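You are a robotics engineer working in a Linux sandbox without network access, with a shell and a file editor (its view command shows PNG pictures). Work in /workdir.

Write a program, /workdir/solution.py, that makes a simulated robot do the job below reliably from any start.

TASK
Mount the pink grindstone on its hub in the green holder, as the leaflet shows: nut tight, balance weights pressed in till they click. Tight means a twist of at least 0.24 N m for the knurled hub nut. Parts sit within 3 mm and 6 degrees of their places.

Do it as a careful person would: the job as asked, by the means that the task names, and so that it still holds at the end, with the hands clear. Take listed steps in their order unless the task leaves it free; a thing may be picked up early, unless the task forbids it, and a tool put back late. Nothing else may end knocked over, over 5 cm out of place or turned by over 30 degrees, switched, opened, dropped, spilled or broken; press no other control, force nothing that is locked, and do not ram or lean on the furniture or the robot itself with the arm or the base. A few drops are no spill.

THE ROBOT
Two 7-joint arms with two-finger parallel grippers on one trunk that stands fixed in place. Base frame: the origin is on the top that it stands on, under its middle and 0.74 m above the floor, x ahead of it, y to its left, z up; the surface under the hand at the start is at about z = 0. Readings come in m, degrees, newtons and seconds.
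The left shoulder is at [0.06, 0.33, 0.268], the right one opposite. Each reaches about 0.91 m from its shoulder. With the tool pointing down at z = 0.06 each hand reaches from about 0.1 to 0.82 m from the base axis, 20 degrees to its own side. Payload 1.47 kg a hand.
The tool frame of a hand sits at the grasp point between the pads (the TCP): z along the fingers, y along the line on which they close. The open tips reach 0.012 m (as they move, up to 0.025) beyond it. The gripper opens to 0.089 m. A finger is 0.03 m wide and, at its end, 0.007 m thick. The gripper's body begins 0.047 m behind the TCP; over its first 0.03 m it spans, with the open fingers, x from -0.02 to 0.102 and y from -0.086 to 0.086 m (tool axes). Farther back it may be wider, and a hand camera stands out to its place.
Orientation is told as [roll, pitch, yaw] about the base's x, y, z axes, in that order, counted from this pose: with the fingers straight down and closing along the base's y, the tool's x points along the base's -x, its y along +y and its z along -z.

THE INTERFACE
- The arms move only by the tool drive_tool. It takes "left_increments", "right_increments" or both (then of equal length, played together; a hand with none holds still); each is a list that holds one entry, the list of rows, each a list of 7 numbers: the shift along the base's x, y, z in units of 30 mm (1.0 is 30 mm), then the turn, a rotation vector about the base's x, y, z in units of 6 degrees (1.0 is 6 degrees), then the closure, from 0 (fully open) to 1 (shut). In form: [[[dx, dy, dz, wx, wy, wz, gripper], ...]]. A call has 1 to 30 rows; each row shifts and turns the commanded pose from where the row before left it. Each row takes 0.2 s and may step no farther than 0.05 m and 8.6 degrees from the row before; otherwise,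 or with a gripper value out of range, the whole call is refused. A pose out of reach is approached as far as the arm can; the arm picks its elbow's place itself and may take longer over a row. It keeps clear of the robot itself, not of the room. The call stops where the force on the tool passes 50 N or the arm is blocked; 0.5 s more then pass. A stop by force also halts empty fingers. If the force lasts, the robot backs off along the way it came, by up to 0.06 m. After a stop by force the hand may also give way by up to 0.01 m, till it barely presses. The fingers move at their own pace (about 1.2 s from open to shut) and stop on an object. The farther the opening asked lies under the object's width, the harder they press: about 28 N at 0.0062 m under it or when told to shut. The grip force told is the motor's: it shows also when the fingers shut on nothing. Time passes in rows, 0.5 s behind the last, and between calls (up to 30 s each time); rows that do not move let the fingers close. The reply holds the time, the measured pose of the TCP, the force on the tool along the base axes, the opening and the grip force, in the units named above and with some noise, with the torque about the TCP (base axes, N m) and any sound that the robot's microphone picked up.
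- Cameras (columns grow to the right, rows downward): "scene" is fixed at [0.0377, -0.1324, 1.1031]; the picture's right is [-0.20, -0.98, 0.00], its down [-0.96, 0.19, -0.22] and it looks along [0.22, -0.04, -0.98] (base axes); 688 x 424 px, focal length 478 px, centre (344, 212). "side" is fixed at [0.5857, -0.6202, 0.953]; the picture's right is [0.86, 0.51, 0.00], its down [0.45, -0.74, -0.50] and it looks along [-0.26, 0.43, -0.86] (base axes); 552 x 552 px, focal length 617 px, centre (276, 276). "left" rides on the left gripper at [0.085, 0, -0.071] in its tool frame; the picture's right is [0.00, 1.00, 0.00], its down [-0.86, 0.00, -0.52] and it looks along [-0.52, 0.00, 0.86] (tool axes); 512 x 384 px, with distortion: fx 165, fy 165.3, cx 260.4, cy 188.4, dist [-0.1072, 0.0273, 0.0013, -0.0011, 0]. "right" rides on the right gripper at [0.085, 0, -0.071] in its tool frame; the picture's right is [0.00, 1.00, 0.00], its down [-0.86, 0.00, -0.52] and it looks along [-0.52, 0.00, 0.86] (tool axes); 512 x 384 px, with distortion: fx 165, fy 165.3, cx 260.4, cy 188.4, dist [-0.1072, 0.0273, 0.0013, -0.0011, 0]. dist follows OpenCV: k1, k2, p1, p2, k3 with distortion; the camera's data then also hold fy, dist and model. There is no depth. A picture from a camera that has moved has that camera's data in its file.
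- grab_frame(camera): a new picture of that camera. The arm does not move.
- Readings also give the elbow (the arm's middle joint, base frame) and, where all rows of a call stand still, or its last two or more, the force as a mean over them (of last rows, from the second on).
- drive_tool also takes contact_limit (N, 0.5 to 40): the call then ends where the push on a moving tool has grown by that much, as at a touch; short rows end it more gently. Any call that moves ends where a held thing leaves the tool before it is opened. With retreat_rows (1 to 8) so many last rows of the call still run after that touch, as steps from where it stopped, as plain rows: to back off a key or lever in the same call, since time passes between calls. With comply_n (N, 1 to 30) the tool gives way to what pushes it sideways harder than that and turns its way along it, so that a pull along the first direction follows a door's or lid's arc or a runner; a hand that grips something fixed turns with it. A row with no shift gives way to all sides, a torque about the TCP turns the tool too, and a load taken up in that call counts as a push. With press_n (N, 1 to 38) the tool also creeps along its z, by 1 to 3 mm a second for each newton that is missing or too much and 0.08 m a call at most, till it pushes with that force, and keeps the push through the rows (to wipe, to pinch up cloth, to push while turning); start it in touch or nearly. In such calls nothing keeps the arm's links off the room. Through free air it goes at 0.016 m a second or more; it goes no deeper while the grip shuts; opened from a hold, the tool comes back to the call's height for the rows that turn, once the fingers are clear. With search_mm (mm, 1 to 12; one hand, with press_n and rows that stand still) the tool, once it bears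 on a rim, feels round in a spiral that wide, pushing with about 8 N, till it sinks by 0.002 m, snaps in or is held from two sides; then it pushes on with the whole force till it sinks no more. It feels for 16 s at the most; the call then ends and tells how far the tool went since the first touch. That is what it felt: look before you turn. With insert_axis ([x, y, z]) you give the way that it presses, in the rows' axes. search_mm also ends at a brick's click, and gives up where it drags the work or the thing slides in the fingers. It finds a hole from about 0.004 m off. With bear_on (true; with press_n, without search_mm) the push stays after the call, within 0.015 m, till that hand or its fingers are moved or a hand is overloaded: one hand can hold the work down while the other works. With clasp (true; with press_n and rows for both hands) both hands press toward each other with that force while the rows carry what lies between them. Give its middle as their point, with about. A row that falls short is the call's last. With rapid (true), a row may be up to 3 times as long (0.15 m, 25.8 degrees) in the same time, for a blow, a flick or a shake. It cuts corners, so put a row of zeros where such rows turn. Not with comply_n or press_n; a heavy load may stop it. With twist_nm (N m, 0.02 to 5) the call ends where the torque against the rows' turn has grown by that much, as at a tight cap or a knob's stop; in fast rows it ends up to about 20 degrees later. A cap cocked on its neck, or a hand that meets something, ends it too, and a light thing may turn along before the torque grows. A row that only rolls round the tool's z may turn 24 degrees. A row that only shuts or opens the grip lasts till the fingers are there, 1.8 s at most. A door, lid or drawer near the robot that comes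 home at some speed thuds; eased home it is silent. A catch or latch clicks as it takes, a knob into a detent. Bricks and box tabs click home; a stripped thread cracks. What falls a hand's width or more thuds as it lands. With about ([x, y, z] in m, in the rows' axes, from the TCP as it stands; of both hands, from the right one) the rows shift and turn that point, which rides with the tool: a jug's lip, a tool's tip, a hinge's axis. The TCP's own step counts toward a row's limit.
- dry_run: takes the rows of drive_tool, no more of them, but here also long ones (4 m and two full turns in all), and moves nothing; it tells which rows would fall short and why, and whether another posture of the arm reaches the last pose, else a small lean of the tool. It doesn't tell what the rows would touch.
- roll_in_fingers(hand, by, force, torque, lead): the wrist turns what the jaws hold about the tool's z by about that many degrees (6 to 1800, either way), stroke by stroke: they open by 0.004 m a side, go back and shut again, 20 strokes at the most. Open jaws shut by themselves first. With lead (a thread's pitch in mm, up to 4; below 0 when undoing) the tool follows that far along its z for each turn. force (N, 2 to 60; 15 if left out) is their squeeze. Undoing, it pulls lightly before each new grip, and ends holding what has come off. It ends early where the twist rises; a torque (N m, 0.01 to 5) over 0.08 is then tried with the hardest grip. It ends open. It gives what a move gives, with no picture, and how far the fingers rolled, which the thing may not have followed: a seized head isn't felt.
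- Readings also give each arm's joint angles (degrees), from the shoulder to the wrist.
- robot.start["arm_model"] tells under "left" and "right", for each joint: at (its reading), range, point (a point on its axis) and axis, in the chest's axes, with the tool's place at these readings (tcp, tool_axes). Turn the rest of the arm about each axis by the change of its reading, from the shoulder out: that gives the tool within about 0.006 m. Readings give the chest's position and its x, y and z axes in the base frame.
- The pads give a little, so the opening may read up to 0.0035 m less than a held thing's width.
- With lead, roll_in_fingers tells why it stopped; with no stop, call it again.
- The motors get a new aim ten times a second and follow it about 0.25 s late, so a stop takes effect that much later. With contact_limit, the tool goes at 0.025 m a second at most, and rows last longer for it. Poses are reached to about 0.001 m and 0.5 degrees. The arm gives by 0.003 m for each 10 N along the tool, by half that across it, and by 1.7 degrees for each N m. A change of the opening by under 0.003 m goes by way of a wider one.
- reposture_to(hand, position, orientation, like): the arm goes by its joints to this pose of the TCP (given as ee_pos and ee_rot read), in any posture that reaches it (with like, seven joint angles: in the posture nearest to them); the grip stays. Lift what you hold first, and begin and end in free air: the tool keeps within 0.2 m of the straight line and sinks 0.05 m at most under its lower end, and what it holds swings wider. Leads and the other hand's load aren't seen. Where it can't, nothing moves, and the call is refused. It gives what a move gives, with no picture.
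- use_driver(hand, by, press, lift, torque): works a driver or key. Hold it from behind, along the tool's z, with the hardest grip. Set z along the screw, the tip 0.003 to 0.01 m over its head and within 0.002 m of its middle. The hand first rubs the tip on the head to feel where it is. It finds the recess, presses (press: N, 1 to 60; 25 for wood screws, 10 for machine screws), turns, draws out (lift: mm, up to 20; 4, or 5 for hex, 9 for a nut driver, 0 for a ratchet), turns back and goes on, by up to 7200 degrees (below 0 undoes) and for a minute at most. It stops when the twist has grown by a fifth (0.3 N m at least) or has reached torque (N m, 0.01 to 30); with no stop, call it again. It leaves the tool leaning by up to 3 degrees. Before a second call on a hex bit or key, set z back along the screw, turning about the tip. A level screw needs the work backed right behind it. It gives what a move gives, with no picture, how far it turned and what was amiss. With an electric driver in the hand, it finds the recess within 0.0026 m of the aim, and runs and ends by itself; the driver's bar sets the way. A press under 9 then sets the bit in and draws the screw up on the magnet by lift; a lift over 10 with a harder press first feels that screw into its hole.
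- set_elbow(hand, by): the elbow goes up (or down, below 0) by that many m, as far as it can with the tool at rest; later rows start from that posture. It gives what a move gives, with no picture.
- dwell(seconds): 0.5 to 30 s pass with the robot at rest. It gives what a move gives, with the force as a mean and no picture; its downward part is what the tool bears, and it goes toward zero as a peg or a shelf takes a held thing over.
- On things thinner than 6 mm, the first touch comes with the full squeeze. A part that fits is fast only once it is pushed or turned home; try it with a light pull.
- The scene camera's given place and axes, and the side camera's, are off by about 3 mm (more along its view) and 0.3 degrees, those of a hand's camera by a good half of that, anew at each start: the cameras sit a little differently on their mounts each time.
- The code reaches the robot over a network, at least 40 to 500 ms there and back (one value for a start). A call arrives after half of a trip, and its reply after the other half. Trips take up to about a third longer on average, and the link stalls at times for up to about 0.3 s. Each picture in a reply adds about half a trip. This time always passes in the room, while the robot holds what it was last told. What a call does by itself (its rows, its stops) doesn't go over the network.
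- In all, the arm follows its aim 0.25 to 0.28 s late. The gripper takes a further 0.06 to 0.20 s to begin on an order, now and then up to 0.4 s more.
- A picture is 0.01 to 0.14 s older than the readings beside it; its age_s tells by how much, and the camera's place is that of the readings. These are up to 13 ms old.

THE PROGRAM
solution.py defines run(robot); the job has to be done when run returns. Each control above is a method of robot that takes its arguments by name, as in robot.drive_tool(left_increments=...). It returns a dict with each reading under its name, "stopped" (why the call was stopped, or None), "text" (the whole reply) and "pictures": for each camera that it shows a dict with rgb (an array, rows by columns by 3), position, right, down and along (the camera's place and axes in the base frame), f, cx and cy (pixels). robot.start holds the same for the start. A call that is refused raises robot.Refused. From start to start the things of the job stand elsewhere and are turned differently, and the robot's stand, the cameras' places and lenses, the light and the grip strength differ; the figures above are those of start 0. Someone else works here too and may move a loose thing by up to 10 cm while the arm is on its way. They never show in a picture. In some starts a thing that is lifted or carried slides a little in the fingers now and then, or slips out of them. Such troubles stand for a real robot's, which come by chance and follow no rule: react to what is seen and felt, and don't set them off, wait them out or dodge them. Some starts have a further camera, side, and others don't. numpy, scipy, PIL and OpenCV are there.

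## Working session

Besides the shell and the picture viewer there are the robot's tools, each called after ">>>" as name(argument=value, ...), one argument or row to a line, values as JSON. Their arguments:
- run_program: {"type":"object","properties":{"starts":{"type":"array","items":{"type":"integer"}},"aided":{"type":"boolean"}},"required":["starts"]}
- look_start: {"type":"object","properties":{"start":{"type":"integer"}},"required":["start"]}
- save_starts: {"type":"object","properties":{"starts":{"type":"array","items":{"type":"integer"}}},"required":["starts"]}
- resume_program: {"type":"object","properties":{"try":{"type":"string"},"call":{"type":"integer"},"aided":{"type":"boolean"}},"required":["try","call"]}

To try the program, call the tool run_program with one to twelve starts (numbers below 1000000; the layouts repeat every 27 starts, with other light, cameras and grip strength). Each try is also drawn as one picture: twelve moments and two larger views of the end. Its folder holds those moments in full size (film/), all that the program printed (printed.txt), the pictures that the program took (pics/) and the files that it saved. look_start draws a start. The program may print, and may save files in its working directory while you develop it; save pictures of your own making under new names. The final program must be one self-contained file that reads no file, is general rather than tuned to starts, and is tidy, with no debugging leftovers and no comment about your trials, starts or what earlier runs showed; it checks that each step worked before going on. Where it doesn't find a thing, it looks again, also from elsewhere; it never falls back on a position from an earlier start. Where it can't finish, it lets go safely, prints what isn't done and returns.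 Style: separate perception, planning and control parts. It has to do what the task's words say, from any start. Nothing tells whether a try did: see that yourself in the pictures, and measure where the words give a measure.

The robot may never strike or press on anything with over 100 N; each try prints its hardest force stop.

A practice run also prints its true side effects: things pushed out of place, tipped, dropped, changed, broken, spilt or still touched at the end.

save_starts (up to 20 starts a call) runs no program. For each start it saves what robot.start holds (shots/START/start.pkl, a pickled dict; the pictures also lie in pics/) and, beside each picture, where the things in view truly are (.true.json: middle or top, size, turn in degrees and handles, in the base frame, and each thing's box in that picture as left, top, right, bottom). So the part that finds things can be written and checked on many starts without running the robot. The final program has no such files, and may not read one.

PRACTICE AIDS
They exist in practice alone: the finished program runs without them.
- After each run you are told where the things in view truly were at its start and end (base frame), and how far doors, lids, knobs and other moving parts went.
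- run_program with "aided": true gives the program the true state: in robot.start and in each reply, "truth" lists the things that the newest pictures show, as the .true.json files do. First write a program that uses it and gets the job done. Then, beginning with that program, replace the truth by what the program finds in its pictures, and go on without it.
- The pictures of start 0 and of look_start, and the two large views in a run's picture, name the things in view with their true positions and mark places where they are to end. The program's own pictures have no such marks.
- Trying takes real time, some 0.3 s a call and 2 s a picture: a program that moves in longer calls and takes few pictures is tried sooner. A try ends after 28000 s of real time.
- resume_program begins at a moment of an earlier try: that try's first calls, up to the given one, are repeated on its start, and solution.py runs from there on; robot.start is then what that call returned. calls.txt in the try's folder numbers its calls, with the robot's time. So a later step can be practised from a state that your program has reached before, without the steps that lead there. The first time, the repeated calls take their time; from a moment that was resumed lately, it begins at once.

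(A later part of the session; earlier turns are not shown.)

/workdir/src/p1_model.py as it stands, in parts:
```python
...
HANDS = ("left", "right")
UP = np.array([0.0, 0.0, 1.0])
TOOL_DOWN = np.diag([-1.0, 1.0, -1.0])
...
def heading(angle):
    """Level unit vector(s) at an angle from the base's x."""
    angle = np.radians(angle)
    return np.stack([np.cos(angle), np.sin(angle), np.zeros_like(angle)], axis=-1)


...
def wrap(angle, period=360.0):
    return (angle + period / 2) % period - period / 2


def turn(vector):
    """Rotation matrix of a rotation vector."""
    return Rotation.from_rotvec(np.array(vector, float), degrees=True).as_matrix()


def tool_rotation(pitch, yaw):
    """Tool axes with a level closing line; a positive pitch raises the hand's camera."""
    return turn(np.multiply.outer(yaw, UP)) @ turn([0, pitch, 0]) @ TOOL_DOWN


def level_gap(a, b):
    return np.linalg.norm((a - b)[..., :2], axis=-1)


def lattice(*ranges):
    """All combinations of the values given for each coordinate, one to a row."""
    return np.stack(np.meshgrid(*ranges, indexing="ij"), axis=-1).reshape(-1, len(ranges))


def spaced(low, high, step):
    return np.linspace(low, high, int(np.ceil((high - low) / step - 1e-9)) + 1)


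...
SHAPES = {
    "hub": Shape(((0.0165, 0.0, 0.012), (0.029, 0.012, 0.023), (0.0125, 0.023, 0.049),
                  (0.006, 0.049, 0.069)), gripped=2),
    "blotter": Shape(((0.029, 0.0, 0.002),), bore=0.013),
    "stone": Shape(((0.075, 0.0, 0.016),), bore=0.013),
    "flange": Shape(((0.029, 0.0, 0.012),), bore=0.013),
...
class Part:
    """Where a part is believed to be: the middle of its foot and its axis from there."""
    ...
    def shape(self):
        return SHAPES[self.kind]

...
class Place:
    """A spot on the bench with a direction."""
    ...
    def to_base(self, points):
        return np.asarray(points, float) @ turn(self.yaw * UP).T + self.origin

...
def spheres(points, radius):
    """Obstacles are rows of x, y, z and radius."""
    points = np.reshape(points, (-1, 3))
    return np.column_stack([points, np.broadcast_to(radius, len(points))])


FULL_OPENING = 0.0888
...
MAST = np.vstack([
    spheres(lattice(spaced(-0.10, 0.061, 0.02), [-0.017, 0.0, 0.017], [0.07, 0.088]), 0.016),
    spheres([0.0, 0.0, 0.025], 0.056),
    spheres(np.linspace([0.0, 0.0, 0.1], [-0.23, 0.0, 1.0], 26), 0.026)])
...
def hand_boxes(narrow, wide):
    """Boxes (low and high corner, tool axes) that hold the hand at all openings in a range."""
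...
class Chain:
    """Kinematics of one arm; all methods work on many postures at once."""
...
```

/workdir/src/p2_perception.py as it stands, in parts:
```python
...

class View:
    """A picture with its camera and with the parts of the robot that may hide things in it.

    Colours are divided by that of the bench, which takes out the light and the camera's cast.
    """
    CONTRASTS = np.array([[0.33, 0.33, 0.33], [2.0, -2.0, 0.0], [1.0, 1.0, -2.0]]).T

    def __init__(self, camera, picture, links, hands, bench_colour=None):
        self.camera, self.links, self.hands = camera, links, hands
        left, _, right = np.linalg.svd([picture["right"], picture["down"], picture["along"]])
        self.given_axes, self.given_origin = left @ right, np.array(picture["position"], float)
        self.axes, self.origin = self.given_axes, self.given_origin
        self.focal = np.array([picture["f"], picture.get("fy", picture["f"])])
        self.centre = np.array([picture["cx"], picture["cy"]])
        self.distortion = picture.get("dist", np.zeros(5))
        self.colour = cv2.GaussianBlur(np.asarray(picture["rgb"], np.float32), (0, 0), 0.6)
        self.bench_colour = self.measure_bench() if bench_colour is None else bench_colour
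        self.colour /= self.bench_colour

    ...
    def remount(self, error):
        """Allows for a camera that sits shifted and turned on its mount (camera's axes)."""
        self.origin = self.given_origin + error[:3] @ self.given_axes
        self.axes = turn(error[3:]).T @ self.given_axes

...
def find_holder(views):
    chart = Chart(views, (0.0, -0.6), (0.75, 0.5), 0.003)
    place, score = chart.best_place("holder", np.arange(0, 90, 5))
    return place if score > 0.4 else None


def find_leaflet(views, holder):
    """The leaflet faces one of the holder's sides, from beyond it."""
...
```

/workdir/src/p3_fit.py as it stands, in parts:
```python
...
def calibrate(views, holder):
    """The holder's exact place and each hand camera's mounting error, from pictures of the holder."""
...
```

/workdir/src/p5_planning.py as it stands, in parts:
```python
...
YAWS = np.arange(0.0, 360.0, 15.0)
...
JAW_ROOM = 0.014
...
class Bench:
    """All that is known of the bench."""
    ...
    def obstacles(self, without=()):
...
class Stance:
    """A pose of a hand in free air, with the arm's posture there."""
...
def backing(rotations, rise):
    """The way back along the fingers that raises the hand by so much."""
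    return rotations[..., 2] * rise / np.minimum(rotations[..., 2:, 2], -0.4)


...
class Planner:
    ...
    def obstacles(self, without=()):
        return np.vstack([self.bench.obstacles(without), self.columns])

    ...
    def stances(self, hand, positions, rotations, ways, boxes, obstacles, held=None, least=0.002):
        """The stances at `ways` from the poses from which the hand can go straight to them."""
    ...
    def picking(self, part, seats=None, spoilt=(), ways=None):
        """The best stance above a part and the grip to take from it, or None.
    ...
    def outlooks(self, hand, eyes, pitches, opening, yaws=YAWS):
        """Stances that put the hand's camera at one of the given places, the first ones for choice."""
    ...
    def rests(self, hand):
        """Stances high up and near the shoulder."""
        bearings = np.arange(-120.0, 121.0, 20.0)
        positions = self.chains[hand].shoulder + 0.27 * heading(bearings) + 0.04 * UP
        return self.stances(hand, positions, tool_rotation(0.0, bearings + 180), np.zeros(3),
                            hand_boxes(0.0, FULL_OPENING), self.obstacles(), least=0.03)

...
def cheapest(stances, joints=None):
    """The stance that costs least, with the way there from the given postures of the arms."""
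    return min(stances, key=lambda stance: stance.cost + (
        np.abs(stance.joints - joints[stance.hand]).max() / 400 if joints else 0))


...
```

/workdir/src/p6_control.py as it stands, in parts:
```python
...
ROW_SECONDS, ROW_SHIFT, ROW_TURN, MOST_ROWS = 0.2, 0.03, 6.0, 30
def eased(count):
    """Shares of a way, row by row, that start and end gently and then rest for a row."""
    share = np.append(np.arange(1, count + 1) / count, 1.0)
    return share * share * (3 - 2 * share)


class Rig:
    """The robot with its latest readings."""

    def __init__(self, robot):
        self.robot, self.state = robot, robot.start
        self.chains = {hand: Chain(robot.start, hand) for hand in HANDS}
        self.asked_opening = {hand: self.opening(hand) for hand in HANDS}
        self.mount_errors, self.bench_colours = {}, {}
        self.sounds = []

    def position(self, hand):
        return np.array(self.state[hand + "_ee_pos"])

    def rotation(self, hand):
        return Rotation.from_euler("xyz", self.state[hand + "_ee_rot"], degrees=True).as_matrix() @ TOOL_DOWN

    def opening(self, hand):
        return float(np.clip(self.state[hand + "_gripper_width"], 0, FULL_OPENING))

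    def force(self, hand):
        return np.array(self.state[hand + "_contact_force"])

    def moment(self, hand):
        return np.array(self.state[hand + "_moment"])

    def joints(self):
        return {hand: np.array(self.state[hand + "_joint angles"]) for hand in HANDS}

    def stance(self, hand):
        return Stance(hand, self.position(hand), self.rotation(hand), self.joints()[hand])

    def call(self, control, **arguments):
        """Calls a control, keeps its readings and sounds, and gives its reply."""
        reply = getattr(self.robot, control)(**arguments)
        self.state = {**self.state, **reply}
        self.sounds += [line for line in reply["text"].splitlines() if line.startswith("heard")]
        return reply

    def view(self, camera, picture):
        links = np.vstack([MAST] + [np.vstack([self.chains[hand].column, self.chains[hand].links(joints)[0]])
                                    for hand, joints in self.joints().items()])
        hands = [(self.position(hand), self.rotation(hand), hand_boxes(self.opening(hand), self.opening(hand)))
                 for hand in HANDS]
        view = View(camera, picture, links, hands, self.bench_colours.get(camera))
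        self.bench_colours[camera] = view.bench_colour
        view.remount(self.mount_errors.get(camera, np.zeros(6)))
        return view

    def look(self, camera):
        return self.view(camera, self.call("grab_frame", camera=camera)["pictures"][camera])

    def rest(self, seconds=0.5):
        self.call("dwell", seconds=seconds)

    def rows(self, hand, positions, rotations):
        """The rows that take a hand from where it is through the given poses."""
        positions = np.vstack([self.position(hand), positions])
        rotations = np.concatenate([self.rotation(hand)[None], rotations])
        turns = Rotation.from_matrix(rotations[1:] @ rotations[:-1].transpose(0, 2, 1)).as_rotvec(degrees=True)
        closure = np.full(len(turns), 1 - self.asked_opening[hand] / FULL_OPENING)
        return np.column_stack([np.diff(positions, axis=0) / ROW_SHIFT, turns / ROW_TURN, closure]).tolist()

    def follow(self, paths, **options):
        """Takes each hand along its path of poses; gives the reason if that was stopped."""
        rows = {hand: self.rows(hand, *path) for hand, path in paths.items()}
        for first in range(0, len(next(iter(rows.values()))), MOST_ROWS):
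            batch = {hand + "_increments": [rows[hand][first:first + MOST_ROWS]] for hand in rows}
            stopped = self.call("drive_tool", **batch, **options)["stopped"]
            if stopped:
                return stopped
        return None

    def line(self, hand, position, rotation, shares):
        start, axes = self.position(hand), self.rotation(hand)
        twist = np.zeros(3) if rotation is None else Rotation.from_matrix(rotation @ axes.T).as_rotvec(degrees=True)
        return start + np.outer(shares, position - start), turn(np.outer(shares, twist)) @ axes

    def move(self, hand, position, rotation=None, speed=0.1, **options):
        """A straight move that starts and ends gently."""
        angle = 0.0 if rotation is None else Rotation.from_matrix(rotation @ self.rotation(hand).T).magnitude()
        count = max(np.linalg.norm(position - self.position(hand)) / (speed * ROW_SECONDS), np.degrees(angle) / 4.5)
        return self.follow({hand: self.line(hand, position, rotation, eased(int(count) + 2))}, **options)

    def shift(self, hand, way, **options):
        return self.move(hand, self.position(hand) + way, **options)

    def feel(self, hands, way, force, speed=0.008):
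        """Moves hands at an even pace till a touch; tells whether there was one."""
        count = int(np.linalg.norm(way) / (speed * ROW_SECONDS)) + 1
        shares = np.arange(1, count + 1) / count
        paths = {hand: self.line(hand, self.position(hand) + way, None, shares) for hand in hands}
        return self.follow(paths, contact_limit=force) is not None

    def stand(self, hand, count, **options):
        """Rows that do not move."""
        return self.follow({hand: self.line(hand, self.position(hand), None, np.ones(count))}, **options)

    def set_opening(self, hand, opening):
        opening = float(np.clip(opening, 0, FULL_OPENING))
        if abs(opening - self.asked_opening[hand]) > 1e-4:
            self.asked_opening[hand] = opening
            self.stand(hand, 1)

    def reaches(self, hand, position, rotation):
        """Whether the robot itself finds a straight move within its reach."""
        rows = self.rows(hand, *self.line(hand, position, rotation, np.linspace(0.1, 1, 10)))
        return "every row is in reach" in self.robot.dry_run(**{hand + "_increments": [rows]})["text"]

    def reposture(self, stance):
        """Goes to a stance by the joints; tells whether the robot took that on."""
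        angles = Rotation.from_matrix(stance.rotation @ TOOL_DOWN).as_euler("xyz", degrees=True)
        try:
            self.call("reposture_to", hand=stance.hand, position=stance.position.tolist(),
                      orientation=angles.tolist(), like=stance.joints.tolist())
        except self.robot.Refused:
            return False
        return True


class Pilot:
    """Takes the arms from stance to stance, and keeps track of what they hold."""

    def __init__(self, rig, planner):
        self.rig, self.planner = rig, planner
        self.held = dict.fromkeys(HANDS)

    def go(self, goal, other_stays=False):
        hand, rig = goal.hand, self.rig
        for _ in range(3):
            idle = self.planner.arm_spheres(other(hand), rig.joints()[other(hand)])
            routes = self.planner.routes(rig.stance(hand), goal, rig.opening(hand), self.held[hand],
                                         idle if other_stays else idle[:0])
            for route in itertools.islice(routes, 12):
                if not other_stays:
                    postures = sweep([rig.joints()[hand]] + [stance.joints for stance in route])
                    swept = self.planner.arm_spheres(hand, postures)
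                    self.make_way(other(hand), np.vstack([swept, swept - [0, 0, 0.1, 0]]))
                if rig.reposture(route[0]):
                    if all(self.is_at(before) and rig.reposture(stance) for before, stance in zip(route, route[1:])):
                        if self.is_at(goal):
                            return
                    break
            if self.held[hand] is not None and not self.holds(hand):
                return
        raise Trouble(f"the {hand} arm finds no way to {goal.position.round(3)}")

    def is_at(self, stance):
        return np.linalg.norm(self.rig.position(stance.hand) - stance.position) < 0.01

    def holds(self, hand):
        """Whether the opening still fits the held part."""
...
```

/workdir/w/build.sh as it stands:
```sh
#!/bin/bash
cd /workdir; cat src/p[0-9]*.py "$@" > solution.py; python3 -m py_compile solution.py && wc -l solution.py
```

```bash
cd /workdir; python3 - <<'E'
import re
p='src/p6_control.py';s=open(p).read()
old=s[s.index('class Rig:'):s.index('class Pilot:')]
new='''class Rig:
    """The robot with its latest readings, and with the poses that its hands were last sent to."""

    def __init__(self, robot):
        self.robot, self.state = robot, robot.start
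        self.chains = {hand: Chain(robot.start, hand) for hand in HANDS}
        self.aims = {hand: self.pose(hand) for hand in HANDS}
        self.asked_opening = {hand: self.opening(hand) for hand in HANDS}
        self.mounts = {hand: self.mount(hand, robot.start["pictures"][hand]) for hand in HANDS}
        self.mount_errors, self.bench_colours = {}, {}
        self.sounds = []

    def position(self, hand):
        return np.array(self.state[hand + "_ee_pos"])

    def rotation(self, hand):
        return Rotation.from_euler("xyz", self.state[hand + "_ee_rot"], degrees=True).as_matrix() @ TOOL_DOWN

    def pose(self, hand):
        return self.position(hand), self.rotation(hand)

    def opening(self, hand):
        return float(np.clip(self.state[hand + "_gripper_width"], 0, FULL_OPENING))

    def force(self, hand):
        return np.array(self.state[hand + "_contact_force"])

    def moment(self, hand):
        return np.array(self.state[hand + "_moment"])

    def joints(self):
        return {hand: np.array(self.state[hand + "_joint angles"]) for hand in HANDS}

    def stance(self, hand):
        return Stance(hand, *self.pose(hand), self.joints()[hand])

    def call(self, control, **arguments):
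        """Calls a control, keeps its readings and sounds, and gives its reply."""
        reply = getattr(self.robot, control)(**arguments)
        self.state = {**self.state, **reply}
        self.sounds += [line for line in reply["text"].splitlines() if line.startswith("heard")]
        return reply

    def mount(self, hand, picture):
        """The place and the axes of a hand's camera in the tool's axes."""
        position, rotation = self.pose(hand)
        return np.array([picture["position"] - position] + [picture[axis] for axis in CAMERA_AXES]) @ rotation

    def view(self, camera, picture):
        if camera in HANDS:
            position, rotation = self.pose(camera)
            offset, *axes = self.mounts[camera] @ rotation.T
            picture = {**picture, **dict(zip(CAMERA_AXES, axes)), "position": position + offset}
        links = np.vstack([MAST] + [np.vstack([self.chains[hand].column, self.chains[hand].links(joints)[0]])
                                    for hand, joints in self.joints().items()])
        hands = [(*self.pose(hand), hand_boxes(self.opening(hand), self.opening(hand))) for hand in HANDS]
        view = View(camera, picture, links, hands, self.bench_colours.get(camera))
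        self.bench_colours[camera] = view.bench_colour
        view.remount(self.mount_errors.get(camera, np.zeros(6)))
        return view

    def look(self, *cameras):
        """New views, taken with the arms at rest."""
        self.rest()
        return [self.view(camera, self.call("grab_frame", camera=camera)["pictures"][camera]) for camera in cameras]

    def rest(self, seconds=0.5):
        self.call("dwell", seconds=seconds)

    def rows(self, hand, positions, rotations):
        """The rows that take a hand on through the given poses."""
        positions = np.vstack([self.aims[hand][0], positions])
        rotations = np.concatenate([self.aims[hand][1][None], rotations])
        turns = Rotation.from_matrix(rotations[1:] @ rotations[:-1].transpose(0, 2, 1)).as_rotvec(degrees=True)
        closure = np.full(len(turns), 1 - self.asked_opening[hand] / FULL_OPENING)
        return np.column_stack([np.diff(positions, axis=0) / ROW_SHIFT, turns / ROW_TURN, closure]).tolist()

    def follow(self, paths, **options):
        """Takes each hand along its path of poses; gives the reason if that was stopped."""
        rows, stopped = {hand: self.rows(hand, *path) for hand, path in paths.items()}, None
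        for first in range(0, len(next(iter(rows.values()))), MOST_ROWS):
            batch = {hand + "_increments": [rows[hand][first:first + MOST_ROWS]] for hand in rows}
            stopped = self.call("drive_tool", **batch, **options)["stopped"]
            if stopped:
                break
        for hand, (positions, rotations) in paths.items():
            self.aims[hand] = self.pose(hand) if stopped or "press_n" in options else (positions[-1], rotations[-1])
        return stopped

    def line(self, hand, position, rotation, shares):
        start, axes = self.aims[hand]
        twist = np.zeros(3) if rotation is None else Rotation.from_matrix(rotation @ axes.T).as_rotvec(degrees=True)
        return start + np.outer(shares, position - start), turn(np.outer(shares, twist)) @ axes

    def move(self, hand, position, rotation=None, speed=0.1, **options):
        """A straight move that starts and ends gently."""
        start, axes = self.aims[hand]
        angle = 0.0 if rotation is None else Rotation.from_matrix(rotation @ axes.T).magnitude()
        count = max(np.linalg.norm(position - start) / (speed * ROW_SECONDS), np.degrees(angle) / 4.5)
        return self.follow({hand: self.line(hand, position, rotation, eased(int(count) + 2))}, **options)

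    def shift(self, hand, way, **options):
        return self.move(hand, self.aims[hand][0] + way, **options)

    def feel(self, hands, way, force, speed=0.008):
        """Moves hands at an even pace till a touch; tells whether there was one."""
        count = int(np.linalg.norm(way) / (speed * ROW_SECONDS)) + 1
        shares = np.arange(1, count + 1) / count
        paths = {hand: self.line(hand, self.aims[hand][0] + way, None, shares) for hand in hands}
        return self.follow(paths, contact_limit=force) is not None

    def stand(self, hand, count, **options):
        """Rows that do not move."""
        return self.follow({hand: self.line(hand, self.aims[hand][0], None, np.ones(count))}, **options)

    def set_opening(self, hand, opening):
        opening = float(np.clip(opening, 0, FULL_OPENING))
        if abs(opening - self.asked_opening[hand]) > 1e-4:
            self.asked_opening[hand] = opening
            self.stand(hand, 1)

    def reaches(self, hand, position, rotation):
        """Whether the robot itself finds a straight move within its reach."""
        rows = self.rows(hand, *self.line(hand, position, rotation, np.linspace(0.1, 1, 10)))
        return "every row is in reach" in self.robot.dry_run(**{hand + "_increments": [rows]})["text"]

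    def reposture(self, stance):
        """Goes to a stance by the joints; tells whether the robot took that on."""
        hand = stance.hand
        angles = Rotation.from_matrix(stance.rotation @ TOOL_DOWN).as_euler("xyz", degrees=True)
        try:
            self.call("reposture_to", hand=hand, position=stance.position.tolist(),
                      orientation=angles.tolist(), like=stance.joints.tolist())
        except self.robot.Refused:
            return False
        self.aims[hand] = (stance.position, stance.rotation) if self.is_at(stance) else self.pose(hand)
        return True

    def is_at(self, stance):
        return np.linalg.norm(self.position(stance.hand) - stance.position) < 0.005


'''
s=s.replace(old,new)
s=s.replace('''    def is_at(self, stance):
        return np.linalg.norm(self.rig.position(stance.hand) - stance.position) < 0.01

''','').replace('self.is_at(before)','rig.is_at(before)').replace('if self.is_at(goal)','if rig.is_at(goal)')
open(p,'w').write(s)
p='src/p2_perception.py';s=open(p).read()
s=s.replace('''class View:''','''CAMERA_AXES = ("right", "down", "along")


class View:''',1).replace('np.linalg.svd([picture["right"], picture["down"], picture["along"]])','np.linalg.svd([picture[axis] for axis in CAMERA_AXES])')
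open(p,'w').write(s)
E
cat > w/dbg.py <<'E'

# ---- development wrapper ----
import pickle, time, traceback, builtins
np.set_printoptions(precision=4, suppress=True, linewidth=220)
DBG = {'n': 0, 'calls': 0, 'truth': {}, 'tag': '', 'cpu': time.process_time()}
def log(*a):
    with open('log.txt', 'a') as f: builtins.print(*a, file=f)
def print(*a):
    log('##', *a); builtins.print(*a)
_call, _view = Rig.call, Rig.view
def _where():
    return '/'.join(f.name for f in traceback.extract_stack() if f.name not in ('run', '<module>', '_dview', '_where', 'look', '<listcomp>', '<lambda>', '_w', 'main', '_dcall') and 'solution' in f.filename)
def _dcall(self, control, **a):
    cpu = time.process_time() - DBG['cpu']
    if cpu > 3: log('   cpu %.1f' % cpu)
    try:
        r = _call(self, control, **a)
    except self.robot.Refused as e:
        log('   REFUSED', control, a if control != 'drive_tool' else '', str(e)[:300]); raise
    finally: DBG['cpu'] = time.process_time()
    DBG['calls'] += 1
    if control == 'grab_frame':
        DBG['truth'] = r.get('truth')
        return r
    hs = [h for h in HANDS if h + '_increments' in a or a.get('hand') == h]
    if hs: DBG['hs'] = hs
    for h in DBG.get('hs', []):
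        log(f"   {r['time_s']:6.1f} {control[:5]} {h[0]}", ' '.join(f'{k}={v}' for k, v in a.items() if not k.endswith('ments') and k not in ('hand', 'position', 'orientation', 'like', 'about', 'insert_axis', 'seconds')),
              (np.array(r[h + '_ee_pos']) * 1000).round(1), r[h + '_ee_rot'], 'F', r[h + '_contact_force'], 'Mz', r[h + '_moment'][2], 'w', r[h + '_gripper_width'], r[h + '_gripper_force'],
              ('dq%.0f' % np.abs(np.array(a['like']) - r[h + '_joint angles']).max()) if 'like' in a else '', 'STOP ' + r['stopped'][:60] if r['stopped'] else '')
    for l in r['text'].split('\n'):
        if l and not l.startswith(('left_', 'right_', 'chest', 'time_s', 'stopped')) and 'joints allow' not in l: log('      >', l[:250])
    return r
def _dview(self, camera, picture):
    v = _view(self, camera, picture)
    truth = DBG['truth'] if DBG['calls'] else self.robot.start.get('truth')
    v.id = DBG['n']; DBG['n'] += 1; v.truth = truth
    p = {k: x for k, x in picture.items() if k != 'rgb'}; p['png'] = cv2.imencode('.png', picture['rgb'])[1].tobytes()
    p['position'] = v.given_origin; p.update(zip(CAMERA_AXES, v.given_axes))
    tag = DBG['tag'] or _where()
    pickle.dump(dict(camera=camera, picture=p, links=v.links, hands=v.hands, colour=v.bench_colour, error=self.mount_errors.get(camera), truth=truth, tag=tag, time=self.state['time_s']), open(f'v{v.id:03d}.pkl', 'wb'))
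    log(f'   view {v.id} {camera} {tag}')
    return v
Rig.call, Rig.view = _dcall, _dview
KIND = {'wheel hub': 'hub', 'blue card blotter': 'blotter', 'pink grindstone': 'stone', 'outer flange': 'flange', 'knurled hub nut': 'nut', 'brass balance weight': 'weight'}
def truepart(t):
    k = KIND[t['name']]; c = np.array(t['centre'])
    if t['tilt'] > 45:
        ax = heading(float(t['yaw'])); return Part(k, c - ax * SHAPES[k].height / 2, ax)
    return Part(k, np.array([c[0], c[1], t['foot_top_z'][0]]))
E
cat > w/collect.py <<'E'

def run(robot):
    rig = Rig(robot)
    views = [rig.view(c, p) for c, p in robot.start['pictures'].items()]
    fixed = [c for c in robot.start['pictures'] if c not in HANDS]
    holder = find_holder(views); leaflet = find_leaflet(views, holder)
    holder.yaw = leaflet.yaw + wrap(holder.yaw - leaflet.yaw, 90)
    bench = Bench(holder, leaflet); planner = Planner(rig.chains, bench); pilot = Pilot(rig, planner)
    bench.stands.append(spheres(holder.to_base(lattice(spaced(-0.3, 0.45, 0.04), spaced(-0.6, 0.6, 0.04), [0.055])), 0.02))
    bench.stands.append(spheres(holder.to_base(lattice(spaced(0.2, 0.45, 0.04), spaced(-0.6, 0.6, 0.04), [0.1])), 0.02))
    for hand, sides in (('left', (0.38, 0.2)), ('right', (-0.33, -0.17))):
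        DBG['tag'] = 'survey'
        for side in sides:
            eyes = holder.to_base([[d, side * k, 0.27] for d, k in ((-0.04, 1), (0.03, 1), (-0.04, 0.8), (0.08, 0.8), (0, 0.5))])
            pilot.go(cheapest(planner.outlooks(hand, eyes, (5, 20), FULL_OPENING), rig.joints()))
            views += rig.look(hand)
        DBG['tag'] = 'calib'
        R = tool_rotation(0, YAWS)
        q7 = rig.joints()[hand][6]
        for want, off in zip(np.sign(q7) * np.array([135, 45, -45, -135]), (0.06, 0.0, 0.06, 0.0)):
            st = planner.stances(hand, holder.origin + 0.105 * UP - R[:, :, 0] * off, R, np.zeros(3), hand_boxes(FULL_OPENING, FULL_OPENING), planner.obstacles(), least=0.012)
            pilot.go(min(st, key=lambda s: abs(s.joints[6] - want)))
            views += rig.look(hand)
        DBG['tag'] = 'fixed'
        pilot.go(cheapest(planner.rests(hand), rig.joints()))
        views += rig.look(*fixed)
    bench.holder, rig.mount_errors = calibrate(views, holder)
    log('CALIB', bench.holder, rig.mount_errors)
    pickle.dump(dict(holder=(bench.holder.origin, bench.holder.yaw), leaflet=(leaflet.origin, leaflet.yaw), errors=rig.mount_errors), open('calib.pkl', 'wb'))
    T = {}
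    for v in views:
        for t in v.truth: T[t['name'], tuple(np.round(np.array(t['centre'][:2]) / 0.002))] = t
    bench.stands = []
    bench.fixtures['crate'] = Place(holder.to_base([0.338, -0.41, 0]), holder.yaw + 3)
    for t in T.values():
        n = t['name'].split()[-1]
        if t['name'] in KIND and all(level_gap(p.middle, np.array(t['centre'])) > 0.005 for p in bench.parts): bench.parts.append(truepart(t))
        if n in ('block', 'board'): bench.fixtures[n] = Place(np.array([*t['centre'][:2], 0]), t['yaw'])
    for part in bench.parts:
        if part.kind == 'stone': continue
        plan = planner.picking(part)
        if not plan: continue
        stance, held = plan; hand = stance.hand
        rig.set_opening(hand, part.shape.grip_width + JAW_ROOM)
        pilot.go(stance)
        DBG['tag'] = 'hover ' + part.kind; rig.look(hand)
        grasp = part.foot - stance.rotation @ held.foot
        if not rig.reaches(hand, grasp, stance.rotation):
            print('NOREACH', robot.dry_run(**{hand + '_increments': [rig.rows(hand, *rig.line(hand, grasp, stance.rotation, np.linspace(0.1, 1, 10)))]})['text']); continue
        near = grasp + backing(stance.rotation, 0.05 if part.kind == 'hub' else 0.035)
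        rig.move(hand, near, stance.rotation)
        e = [rig.position(hand) - near]
        if part.kind in ('nut', 'flange'):
            for _ in range(5): rig.rest(1.0); e.append(rig.position(hand) - near)
            log('LAG', *(np.array(e) * 1000).round(1))
        DBG['tag'] = 'near ' + part.kind; rig.look(hand)
        rig.move(hand, stance.position, stance.rotation)
E
w/build.sh w/dbg.py w/collect.py
```

```text
1371 solution.py
```

>>> run_program(
  starts=[27,28,31,33,35,36,39,44,46,49,51,53],
  aided=true,
)

```text
start 27: the program ran to its end; ended at 168 s after 128 calls; force stops 0; side effects: none; picture: runs/012_start27/film.png
truly, at the start (base frame, m): wheel hub middle [0.425, -0.079, 0.035], turned 134.0 degrees; blue card blotter middle [0.428, 0.16, 0.021], turned -83.0 degrees; pink grindstone middle [0.395, -0.31, 0.038], turned -81.0 degrees; blue card blotter middle [0.441, 0.065, 0.021], turned -83.0 degrees; outer flange middle [0.225, -0.016, 0.006], turned 105.0 degrees; knurled hub nut middle [0.301, -0.582, 0.01], turned 59.0 degrees; brass balance weight middle [0.17, -0.195, 0.012], turned 155.0 degrees; brass balance weight middle [0.392, -0.19, 0.012], turned -22.0 degrees; leaflet middle [0.64, -0.178, 0.133], turned -87.0 degrees; blotter board middle [0.434, 0.112, 0.013], turned -83.0 degrees; wheel rest middle [0.395, -0.31, 0.019], turned -81.0 degrees; weight block middle [0.255, -0.41, 0.007], turned -90.0 degrees; black crate middle [0.67, -0.585, 0.052], turned -87.0 degrees
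truly, at the end (base frame, m): wheel hub middle [0.425, -0.079, 0.035], turned 134.0 degrees; blue card blotter middle [0.428, 0.16, 0.021], turned -83.0 degrees; pink grindstone middle [0.395, -0.31, 0.038], turned -81.0 degrees; blue card blotter middle [0.441, 0.065, 0.021], turned -83.0 degrees; outer flange middle [0.225, -0.016, 0.006], turned 105.0 degrees; knurled hub nut middle [0.301, -0.582, 0.01], turned 59.0 degrees; brass balance weight middle [0.17, -0.195, 0.012], turned 155.0 degrees; brass balance weight middle [0.141, -0.408, 0.012], turned 80.0 degrees; brass balance weight middle [0.392, -0.19, 0.012], turned -22.0 degrees; weight block middle [0.255, -0.41, 0.007], turned -90.0 degrees; wheel rest middle [0.395, -0.31, 0.019], turned -81.0 degrees; blotter board middle [0.434, 0.112, 0.013], turned -83.0 degrees

start 28: the program ran to its end; ended at 167 s after 128 calls; force stops 0; side effects: none; picture: runs/012_start28/film.png
truly, at the start (base frame, m): wheel hub middle [0.203, 0.4, 0.035], turned -172.0 degrees; blue card blotter middle [0.176, 0.211, 0.021], turned -112.0 degrees; pink grindstone middle [0.233, -0.278, 0.038], turned -113.0 degrees; blue card blotter middle [0.14, 0.122, 0.021], turned -112.0 degrees; outer flange middle [0.304, 0.023, 0.006], turned 25.0 degrees; knurled hub nut middle [0.337, -0.124, 0.01], turned 72.0 degrees; brass balance weight middle [0.139, -0.068, 0.012], turned -166.0 degrees; brass balance weight middle [0.217, 0.049, 0.012], turned 154.0 degrees; brass balance weight middle [0.405, -0.086, 0.012], turned 151.0 degrees; leaflet middle [0.539, -0.077, 0.133], turned -86.0 degrees; wheel rest middle [0.233, -0.278, 0.019], turned -113.0 degrees; blotter board middle [0.158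, 0.167, 0.013], turned -112.0 degrees; weight block middle [0.155, -0.31, 0.007], turned -90.0 degrees
truly, at the end (base frame, m): wheel hub middle [0.203, 0.4, 0.035], turned -172.0 degrees; blue card blotter middle [0.176, 0.211, 0.021], turned -112.0 degrees; pink grindstone middle [0.233, -0.278, 0.038], turned -113.0 degrees; blue card blotter middle [0.14, 0.122, 0.021], turned -112.0 degrees; outer flange middle [0.304, 0.023, 0.006], turned 25.0 degrees; knurled hub nut middle [0.337, -0.124, 0.01], turned 72.0 degrees; brass balance weight middle [0.139, -0.068, 0.012], turned -166.0 degrees; brass balance weight middle [0.217, 0.049, 0.012], turned 154.0 degrees; brass balance weight middle [0.405, -0.086, 0.012], turned 151.0 degrees; leaflet middle [0.539, -0.077, 0.133], turned -86.0 degrees; wheel rest middle [0.233, -0.278, 0.019], turned -113.0 degrees; weight block middle [0.155, -0.31, 0.007], turned -90.0 degrees; blotter board middle [0.158, 0.167, 0.013], turned -112.0 degrees; black crate middle [0.57, -0.485, 0.052], turned -87.0 degrees

start 31: the program ran to its end; ended at 164 s after 129 calls; force stops 0; side effects: none; picture: runs/012_start31/film.png
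truly, at the start (base frame, m): wheel hub middle [0.247, 0.367, 0.035], turned 60.0 degrees; blue card blotter middle [0.408, 0.318, 0.021], turned -87.0 degrees; pink grindstone middle [0.335, -0.221, 0.038], turned -74.0 degrees; blue card blotter middle [0.413, 0.222, 0.021], turned -87.0 degrees; outer flange middle [0.183, 0.08, 0.006], turned 33.0 degrees; knurled hub nut middle [0.315, 0.043, 0.01], turned -157.0 degrees; brass balance weight middle [0.2, -0.411, 0.012], turned 138.0 degrees; brass balance weight middle [0.405, -0.37, 0.012], turned 67.0 degrees; brass balance weight middle [0.105, -0.225, 0.012], turned -14.0 degrees; black crate middle [0.67, -0.485, 0.052], turned -87.0 degrees; wheel rest middle [0.335, -0.221, 0.019], turned -74.0 degrees; leaflet middle [0.631, -0.075, 0.133], turned -98.0 degrees; weight block middle [0.255, -0.31, 0.007], turned -90.0 degrees; blotter board middle [0.41, 0.27, 0.013], turned -87.0 degrees
truly, at the end (base frame, m): wheel hub middle [0.247, 0.367, 0.035], turned 60.0 degrees; blue card blotter middle [0.408, 0.318, 0.021], turned -87.0 degrees; pink grindstone middle [0.335, -0.221, 0.038], turned -74.0 degrees; blue card blotter middle [0.413, 0.222, 0.021], turned -87.0 degrees; outer flange middle [0.183, 0.08, 0.006], turned 33.0 degrees; knurled hub nut middle [0.315, 0.043, 0.01], turned -157.0 degrees; brass balance weight middle [0.2, -0.411, 0.012], turned 138.0 degrees; brass balance weight middle [0.405, -0.37, 0.012], turned 67.0 degrees; brass balance weight middle [0.105, -0.225, 0.012], turned -14.0 degrees; wheel rest middle [0.335, -0.221, 0.019], turned -74.0 degrees; weight block middle [0.255, -0.31, 0.007], turned -90.0 degrees; black crate middle [0.67, -0.485, 0.052], turned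 -87.0 degrees; leaflet middle [0.631, -0.075, 0.133], turned -98.0 degrees

start 33: the program ran to its end; ended at 168 s after 128 calls; force stops 0; side effects: none; picture: runs/012_start33/film.png
truly, at the start (base frame, m): wheel hub middle [0.443, -0.076, 0.035], turned 82.0 degrees; blue card blotter middle [0.289, 0.267, 0.021], turned -123.0 degrees; pink grindstone middle [0.406, -0.228, 0.038], turned -92.0 degrees; blue card blotter middle [0.237, 0.187, 0.021], turned -123.0 degrees; outer flange middle [0.381, 0.051, 0.006], turned 39.0 degrees; knurled hub nut middle [0.221, -0.203, 0.01], turned 10.0 degrees; brass balance weight middle [0.153, -0.167, 0.012], turned 49.0 degrees; brass balance weight middle [0.304, -0.345, 0.012], turned -87.0 degrees; brass balance weight middle [0.191, -0.088, 0.012], turned 72.0 degrees; wheel rest middle [0.406, -0.228, 0.019], turned -92.0 degrees; weight block middle [0.255, -0.31, 0.007], turned -90.0 degrees; leaflet middle [0.64, -0.025, 0.133], turned -92.0 degrees; blotter board middle [0.263, 0.227, 0.013], turned -123.0 degrees
truly, at the end (base frame, m): wheel hub middle [0.443, -0.076, 0.035], turned 82.0 degrees; blue card blotter middle [0.289, 0.267, 0.021], turned -123.0 degrees; pink grindstone middle [0.406, -0.228, 0.038], turned -92.0 degrees; blue card blotter middle [0.237, 0.187, 0.021], turned -123.0 degrees; outer flange middle [0.381, 0.051, 0.006], turned 39.0 degrees; knurled hub nut middle [0.221, -0.203, 0.01], turned 10.0 degrees; brass balance weight middle [0.153, -0.167, 0.012], turned 49.0 degrees; brass balance weight middle [0.304, -0.345, 0.012], turned -87.0 degrees; brass balance weight middle [0.191, -0.088, 0.012], turned 72.0 degrees; weight block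 middle [0.255, -0.31, 0.007], turned -90.0 degrees; wheel rest middle [0.406, -0.228, 0.019], turned -92.0 degrees; blotter board middle [0.263, 0.227, 0.013], turned -123.0 degrees; black crate middle [0.67, -0.485, 0.052], turned -87.0 degrees

start 35: the program ran to its end; ended at 167 s after 127 calls; force stops 0; side effects: none; picture: runs/012_start35/film.png
truly, at the start (base frame, m): wheel hub middle [0.359, 0.399, 0.035], turned 25.0 degrees; blue card blotter middle [0.262, 0.235, 0.021], turned -108.0 degrees; pink grindstone middle [0.323, -0.284, 0.038], turned -88.0 degrees; blue card blotter middle [0.233, 0.144, 0.021], turned -108.0 degrees; outer flange middle [0.169, 0.038, 0.006], turned 19.0 degrees; knurled hub nut middle [0.182, -0.184, 0.01], turned -146.0 degrees; brass balance weight middle [0.178, -0.117, 0.012], turned 119.0 degrees; brass balance weight middle [0.339, -0.174, 0.012], turned 121.0 degrees; brass balance weight middle [0.43, -0.298, 0.012], turned 166.0 degrees; wheel rest middle [0.323, -0.284, 0.019], turned -88.0 degrees; blotter board middle [0.248, 0.19, 0.013], turned -108.0 degrees; weight block middle [0.255, -0.31, 0.007], turned -90.0 degrees; leaflet middle [0.644, -0.066, 0.133], turned -98.0 degrees
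truly, at the end (base frame, m): wheel hub middle [0.359, 0.399, 0.035], turned 25.0 degrees; blue card blotter middle [0.262, 0.235, 0.021], turned -108.0 degrees; pink grindstone middle [0.323, -0.284, 0.038], turned -88.0 degrees; blue card blotter middle [0.233, 0.144, 0.021], turned -108.0 degrees; outer flange middle [0.169, 0.038, 0.006], turned 19.0 degrees; knurled hub nut middle [0.182, -0.184, 0.01], turned -146.0 degrees; brass balance weight middle [0.178, -0.117, 0.012], turned 119.0 degrees; brass balance weight middle [0.339, -0.174, 0.012], turned 121.0 degrees; brass balance weight middle [0.43, -0.298, 0.012], turned 166.0 degrees; wheel rest middle [0.323, -0.284, 0.019], turned -88.0 degrees; weight block middle [0.255, -0.31, 0.007], turned -90.0 degrees; black crate middle [0.67, -0.485, 0.052], turned -87.0 degrees; leaflet middle [0.644, -0.066, 0.133], turned -98.0 degrees; blotter board middle [0.248, 0.19, 0.013], turned -108.0 degrees

start 36: the program crashed; ended at 25 s after 18 calls; force stops 0; side effects: none; picture: runs/012_start36/film.png
truly, at the start (base frame, m): wheel hub middle [0.294, -0.062, 0.035], turned -104.0 degrees; blue card blotter middle [0.144, 0.092, 0.021], turned -31.0 degrees; pink grindstone middle [0.525, -0.268, 0.038], turned -62.0 degrees; blue card blotter middle [0.226, 0.042, 0.021], turned -31.0 degrees; outer flange middle [0.207, -0.186, 0.006], turned -121.0 degrees; knurled hub nut middle [0.594, -0.334, 0.01], turned -158.0 degrees; brass balance weight middle [0.285, -0.323, 0.012], turned -103.0 degrees; brass balance weight middle [0.274, -0.23, 0.012], turned -8.0 degrees; brass balance weight middle [0.437, -0.128, 0.012], turned 101.0 degrees; leaflet middle [0.534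, 0.056, 0.133], turned -49.0 degrees; weight block middle [0.47, -0.393, 0.007], turned -45.0 degrees; wheel rest middle [0.525, -0.268, 0.019], turned -62.0 degrees; blotter board middle [0.185, 0.067, 0.013], turned -31.0 degrees
truly, at the end (base frame, m): wheel hub middle [0.294, -0.062, 0.035], turned -104.0 degrees; blue card blotter middle [0.144, 0.092, 0.021], turned -31.0 degrees; pink grindstone middle [0.525, -0.268, 0.038], turned -62.0 degrees; blue card blotter middle [0.226, 0.042, 0.021], turned -31.0 degrees; outer flange middle [0.207, -0.186, 0.006], turned -121.0 degrees; knurled hub nut middle [0.594, -0.334, 0.01], turned -158.0 degrees; brass balance weight middle [0.285, -0.323, 0.012], turned -103.0 degrees; brass balance weight middle [0.274, -0.23, 0.012], turned -8.0 degrees; brass balance weight middle [0.437, -0.128, 0.012], turned 101.0 degrees; wheel rest middle [0.525, -0.268, 0.019], turned -62.0 degrees; weight block middle [0.47, -0.393, 0.007], turned -45.0 degrees; leaflet middle [0.534, 0.056, 0.133], turned -49.0 degrees; blotter board middle [0.185, 0.067, 0.013], turned -31.0 degrees
Traceback (most recent call last):
  File "solution.py", line 1339, in run
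    pilot.go(cheapest(planner.rests(hand), rig.joints()))
             ~~~~~~~~^^^^^^^^^^^^^^^^^^^^^^^^^^^^^^^^^^^
  File "solution.py", line 1060, in cheapest
    return min(stances, key=lambda stance: stance.cost + (
ValueError: min() iterable argument is empty

start 39: the program crashed; ended at 26 s after 19 calls; force stops 0; side effects: none; picture: runs/012_start39/film.png
truly, at the start (base frame, m): wheel hub middle [0.067, -0.199, 0.035], turned 93.0 degrees; blue card blotter middle [0.183, 0.001, 0.021], turned -29.0 degrees; pink grindstone middle [0.487, -0.297, 0.038], turned -61.0 degrees; blue card blotter middle [0.267, -0.046, 0.021], turned -29.0 degrees; outer flange middle [0.118, -0.091, 0.006], turned -81.0 degrees; knurled hub nut middle [0.288, -0.336, 0.01], turned -94.0 degrees; brass balance weight middle [0.452, -0.068, 0.012], turned -43.0 degrees; brass balance weight middle [0.483, -0.103, 0.012], turned -165.0 degrees; brass balance weight middle [0.435, -0.519, 0.012], turned 161.0 degrees; leaflet middle [0.518, 0.079, 0.133], turned -41.0 degrees; wheel rest middle [0.487, -0.297, 0.019], turned -61.0 degrees; weight block middle [0.47, -0.392, 0.007], turned -45.0 degrees; blotter board middle [0.225, -0.022, 0.013], turned -29.0 degrees; black crate middle [0.887, -0.223, 0.052], turned -42.0 degrees
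truly, at the end (base frame, m): wheel hub middle [0.067, -0.199, 0.035], turned 93.0 degrees; blue card blotter middle [0.183, 0.001, 0.021], turned -29.0 degrees; pink grindstone middle [0.487, -0.297, 0.038], turned -61.0 degrees; blue card blotter middle [0.267, -0.046, 0.021], turned -29.0 degrees; outer flange middle [0.118, -0.091, 0.006], turned -81.0 degrees; knurled hub nut middle [0.288, -0.336, 0.01], turned -94.0 degrees; brass balance weight middle [0.452, -0.068, 0.012], turned -43.0 degrees; brass balance weight middle [0.483, -0.103, 0.012], turned -165.0 degrees; brass balance weight middle [0.435, -0.519, 0.012], turned 161.0 degrees; wheel rest middle [0.487, -0.297, 0.019], turned -61.0 degrees; blotter board middle [0.225, -0.022, 0.013], turned -29.0 degrees; weight block middle [0.47, -0.392, 0.007], turned -45.0 degrees; leaflet middle [0.518, 0.079, 0.133], turned -41.0 degrees
Traceback (most recent call last):
  File "solution.py", line 1339, in run
    pilot.go(cheapest(planner.rests(hand), rig.joints()))
             ~~~~~~~~^^^^^^^^^^^^^^^^^^^^^^^^^^^^^^^^^^^
  File "solution.py", line 1060, in cheapest
    return min(stances, key=lambda stance: stance.cost + (
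ValueError: min() iterable argument is empty

start 44: the program crashed; ended at 24 s after 18 calls; force stops 0; side effects: none; picture: runs/012_start44/film.png
truly, at the start (base frame, m): wheel hub middle [0.161, -0.083, 0.035], turned -50.0 degrees; blue card blotter middle [0.165, 0.151, 0.021], turned -49.0 degrees; pink grindstone middle [0.512, -0.32, 0.038], turned -65.0 degrees; blue card blotter middle [0.228, 0.079, 0.021], turned -49.0 degrees; outer flange middle [0.147, -0.198, 0.006], turned 57.0 degrees; knurled hub nut middle [0.459, -0.122, 0.01], turned -172.0 degrees; brass balance weight middle [0.257, -0.099, 0.012], turned -95.0 degrees; brass balance weight middle [0.402, -0.248, 0.012], turned -47.0 degrees; brass balance weight middle [0.352, -0.369, 0.012], turned 104.0 degrees; leaflet middle [0.475, 0.059, 0.133], turned -47.0 degrees; wheel rest middle [0.512, -0.32, 0.019], turned -65.0 degrees; weight block middle [0.47, -0.393, 0.007], turned -45.0 degrees; blotter board middle [0.197, 0.115, 0.013], turned -49.0 degrees
truly, at the end (base frame, m): wheel hub middle [0.161, -0.083, 0.035], turned -50.0 degrees; blue card blotter middle [0.165, 0.151, 0.021], turned -49.0 degrees; pink grindstone middle [0.512, -0.32, 0.038], turned -65.0 degrees; blue card blotter middle [0.228, 0.079, 0.021], turned -49.0 degrees; outer flange middle [0.147, -0.198, 0.006], turned 57.0 degrees; knurled hub nut middle [0.459, -0.122, 0.01], turned -172.0 degrees; brass balance weight middle [0.257, -0.099, 0.012], turned -95.0 degrees; brass balance weight middle [0.402, -0.248, 0.012], turned -47.0 degrees; brass balance weight middle [0.352, -0.369, 0.012], turned 104.0 degrees; wheel rest middle [0.512, -0.32, 0.019], turned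 -65.0 degrees; leaflet middle [0.475, 0.059, 0.133], turned -47.0 degrees; weight block middle [0.47, -0.393, 0.007], turned -45.0 degrees; blotter board middle [0.197, 0.115, 0.013], turned -49.0 degrees
Traceback (most recent call last):
  File "solution.py", line 1339, in run
    pilot.go(cheapest(planner.rests(hand), rig.joints()))
             ~~~~~~~~^^^^^^^^^^^^^^^^^^^^^^^^^^^^^^^^^^^
  File "solution.py", line 1060, in cheapest
    return min(stances, key=lambda stance: stance.cost + (
ValueError: min() iterable argument is empty

start 46: the program crashed; ended at 81 s after 66 calls; force stops 0; side effects: none; picture: runs/012_start46/film.png
truly, at the start (base frame, m): wheel hub middle [0.098, -0.074, 0.035], turned -75.0 degrees; blue card blotter middle [0.086, 0.173, 0.021], turned -50.0 degrees; pink grindstone middle [0.427, -0.285, 0.038], turned -48.0 degrees; blue card blotter middle [0.148, 0.1, 0.021], turned -50.0 degrees; outer flange middle [0.184, -0.223, 0.006], turned 112.0 degrees; knurled hub nut middle [0.346, -0.455, 0.01], turned 119.0 degrees; brass balance weight middle [0.265, -0.436, 0.012], turned -9.0 degrees; brass balance weight middle [0.355, -0.049, 0.012], turned -83.0 degrees; brass balance weight middle [0.459, -0.497, 0.012], turned -94.0 degrees; weight block middle [0.399, -0.393, 0.007], turned -45.0 degrees; leaflet middle [0.515, 0.034, 0.133], turned -42.0 degrees; wheel rest middle [0.427, -0.285, 0.019], turned -48.0 degrees
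truly, at the end (base frame, m): wheel hub middle [0.098, -0.074, 0.035], turned -75.0 degrees; blue card blotter middle [0.086, 0.173, 0.021], turned -50.0 degrees; pink grindstone middle [0.427, -0.285, 0.038], turned -48.0 degrees; blue card blotter middle [0.148, 0.1, 0.021], turned -50.0 degrees; outer flange middle [0.184, -0.223, 0.006], turned 112.0 degrees; knurled hub nut middle [0.346, -0.455, 0.01], turned 119.0 degrees; brass balance weight middle [0.355, -0.049, 0.012], turned -83.0 degrees; brass balance weight middle [0.459, -0.497, 0.012], turned -94.0 degrees; blotter board middle [0.117, 0.136, 0.013], turned -50.0 degrees; leaflet middle [0.515, 0.034, 0.133], turned -42.0 degrees
Traceback (most recent call last):
  File "solution.py", line 1359, in run
    pilot.go(stance)
    ~~~~~~~~^^^^^^^^
  File "solution.py", line 1248, in go
    raise Trouble(f"the {hand} arm finds no way to {goal.position.round(3)}")
<run_path>.Trouble: the right arm finds no way to [0.086 0.144 0.144]

start 49: the program crashed; ended at 62 s after 54 calls; force stops 0; side effects: none; picture: runs/012_start49/film.png
truly, at the start (base frame, m): wheel hub middle [0.118, 0.157, 0.035], turned 64.0 degrees; blue card blotter middle [0.479, 0.085, 0.021], turned -86.0 degrees; pink grindstone middle [0.384, -0.358, 0.038], turned -87.0 degrees; blue card blotter middle [0.486, -0.011, 0.021], turned -86.0 degrees; outer flange middle [0.364, 0.004, 0.006], turned 108.0 degrees; knurled hub nut middle [0.312, -0.29, 0.01], turned -116.0 degrees; brass balance weight middle [0.151, -0.081, 0.012], turned 78.0 degrees; brass balance weight middle [0.143, -0.413, 0.012], turned -55.0 degrees; brass balance weight middle [0.252, -0.098, 0.012], turned 126.0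 degrees; wheel rest middle [0.384, -0.358, 0.019], turned -87.0 degrees; blotter board middle [0.483, 0.037, 0.013], turned -86.0 degrees; weight block middle [0.255, -0.41, 0.007], turned -90.0 degrees; leaflet middle [0.634, -0.148, 0.133], turned -89.0 degrees; black crate middle [0.67, -0.585, 0.052], turned -87.0 degrees
truly, at the end (base frame, m): wheel hub middle [0.118, 0.157, 0.035], turned 64.0 degrees; blue card blotter middle [0.479, 0.085, 0.021], turned -86.0 degrees; pink grindstone middle [0.384, -0.358, 0.038], turned -87.0 degrees; blue card blotter middle [0.486, -0.011, 0.021], turned -86.0 degrees; outer flange middle [0.364, 0.004, 0.006], turned 108.0 degrees; knurled hub nut middle [0.312, -0.29, 0.01], turned -116.0 degrees; brass balance weight middle [0.151, -0.081, 0.012], turned 78.0 degrees; brass balance weight middle [0.143, -0.413, 0.012], turned -55.0 degrees; brass balance weight middle [0.252, -0.098, 0.012], turned 126.0 degrees; blotter board middle [0.483, 0.037, 0.013], turned -86.0 degrees
Traceback (most recent call last):
  File "solution.py", line 1359, in run
    pilot.go(stance)
    ~~~~~~~~^^^^^^^^
  File "solution.py", line 1248, in go
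    raise Trouble(f"the {hand} arm finds no way to {goal.position.round(3)}")
<run_path>.Trouble: the right arm finds no way to [0.118 0.157 0.177]

start 51: the program ran to its end; ended at 172 s after 125 calls; force stops 0; side effects: none; picture: runs/012_start51/film.png
truly, at the start (base frame, m): wheel hub middle [0.436, 0.293, 0.035], turned 27.0 degrees; blue card blotter middle [0.255, 0.216, 0.021], turned -128.0 degrees; pink grindstone middle [0.28, -0.266, 0.038], turned -85.0 degrees; blue card blotter middle [0.196, 0.14, 0.021], turned -128.0 degrees; outer flange middle [0.127, 0.002, 0.006], turned 96.0 degrees; knurled hub nut middle [0.366, 0.053, 0.01], turned 155.0 degrees; brass balance weight middle [0.225, -0.45, 0.012], turned -114.0 degrees; brass balance weight middle [0.229, 0.022, 0.012], turned -101.0 degrees; brass balance weight middle [0.374, -0.401, 0.012], turned 26.0 degrees; leaflet middle [0.53, -0.034, 0.133], turned -98.0 degrees; black crate middle [0.62, -0.485, 0.052], turned -87.0 degrees; wheel rest middle [0.28, -0.266, 0.019], turned -85.0 degrees; weight block middle [0.205, -0.31, 0.007], turned -90.0 degrees; blotter board middle [0.226, 0.178, 0.013], turned -128.0 degrees
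truly, at the end (base frame, m): wheel hub middle [0.436, 0.293, 0.035], turned 27.0 degrees; blue card blotter middle [0.255, 0.216, 0.021], turned -128.0 degrees; pink grindstone middle [0.28, -0.266, 0.038], turned -85.0 degrees; blue card blotter middle [0.196, 0.14, 0.021], turned -128.0 degrees; outer flange middle [0.127, 0.002, 0.006], turned 96.0 degrees; knurled hub nut middle [0.366, 0.053, 0.01], turned 155.0 degrees; brass balance weight middle [0.225, -0.45, 0.012], turned -114.0 degrees; brass balance weight middle [0.229, 0.022, 0.012], turned -101.0 degrees; brass balance weight middle [0.374, -0.401, 0.012], turned 26.0 degrees; blotter board middle [0.226, 0.178, 0.013], turned -128.0 degrees; wheel rest middle [0.28, -0.266, 0.019], turned -85.0 degrees; weight block middle [0.205, -0.31, 0.007], turned -90.0 degrees; black crate middle [0.62, -0.485, 0.052], turned -87.0 degrees; leaflet middle [0.53, -0.034, 0.133], turned -98.0 degrees

start 53: the program crashed; ended at 25 s after 18 calls; force stops 0; side effects: none; picture: runs/012_start53/film.png
truly, at the start (base frame, m): wheel hub middle [0.193, -0.258, 0.035], turned -50.0 degrees; blue card blotter middle [0.222, 0.099, 0.021], turned -74.0 degrees; pink grindstone middle [0.494, -0.25, 0.038], turned -32.0 degrees; blue card blotter middle [0.248, 0.007, 0.021], turned -74.0 degrees; outer flange middle [0.108, 0.011, 0.006], turned 42.0 degrees; knurled hub nut middle [0.369, -0.311, 0.01], turned -4.0 degrees; brass balance weight middle [0.409, -0.474, 0.006], turned -31.0 degrees; brass balance weight middle [0.26, -0.19, 0.012], turned -117.0 degrees; brass balance weight middle [0.429, -0.366, 0.012], turned 48.0 degrees; leaflet middle [0.533, 0.089, 0.133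], turned -36.0 degrees; wheel rest middle [0.494, -0.25, 0.019], turned -32.0 degrees; blotter board middle [0.235, 0.053, 0.013], turned -74.0 degrees; weight block middle [0.424, -0.439, 0.007], turned -33.0 degrees
truly, at the end (base frame, m): wheel hub middle [0.193, -0.258, 0.035], turned -50.0 degrees; blue card blotter middle [0.222, 0.099, 0.021], turned -74.0 degrees; pink grindstone middle [0.494, -0.25, 0.038], turned -32.0 degrees; blue card blotter middle [0.248, 0.007, 0.021], turned -74.0 degrees; outer flange middle [0.108, 0.011, 0.006], turned 42.0 degrees; knurled hub nut middle [0.369, -0.311, 0.01], turned -4.0 degrees; brass balance weight middle [0.409, -0.474, 0.006], turned -31.0 degrees; brass balance weight middle [0.26, -0.19, 0.012], turned -117.0 degrees; brass balance weight middle [0.429, -0.366, 0.012], turned 48.0 degrees; wheel rest middle [0.494, -0.25, 0.019], turned -32.0 degrees; blotter board middle [0.235, 0.053, 0.013], turned -74.0 degrees; weight block middle [0.424, -0.439, 0.007], turned -33.0 degrees; leaflet middle [0.533, 0.089, 0.133], turned -36.0 degrees
Traceback (most recent call last):
  File "solution.py", line 1339, in run
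    pilot.go(cheapest(planner.rests(hand), rig.joints()))
             ~~~~~~~~^^^^^^^^^^^^^^^^^^^^^^^^^^^^^^^^^^^
  File "solution.py", line 1060, in cheapest
    return min(stances, key=lambda stance: stance.cost + (
ValueError: min() iterable argument is empty
```

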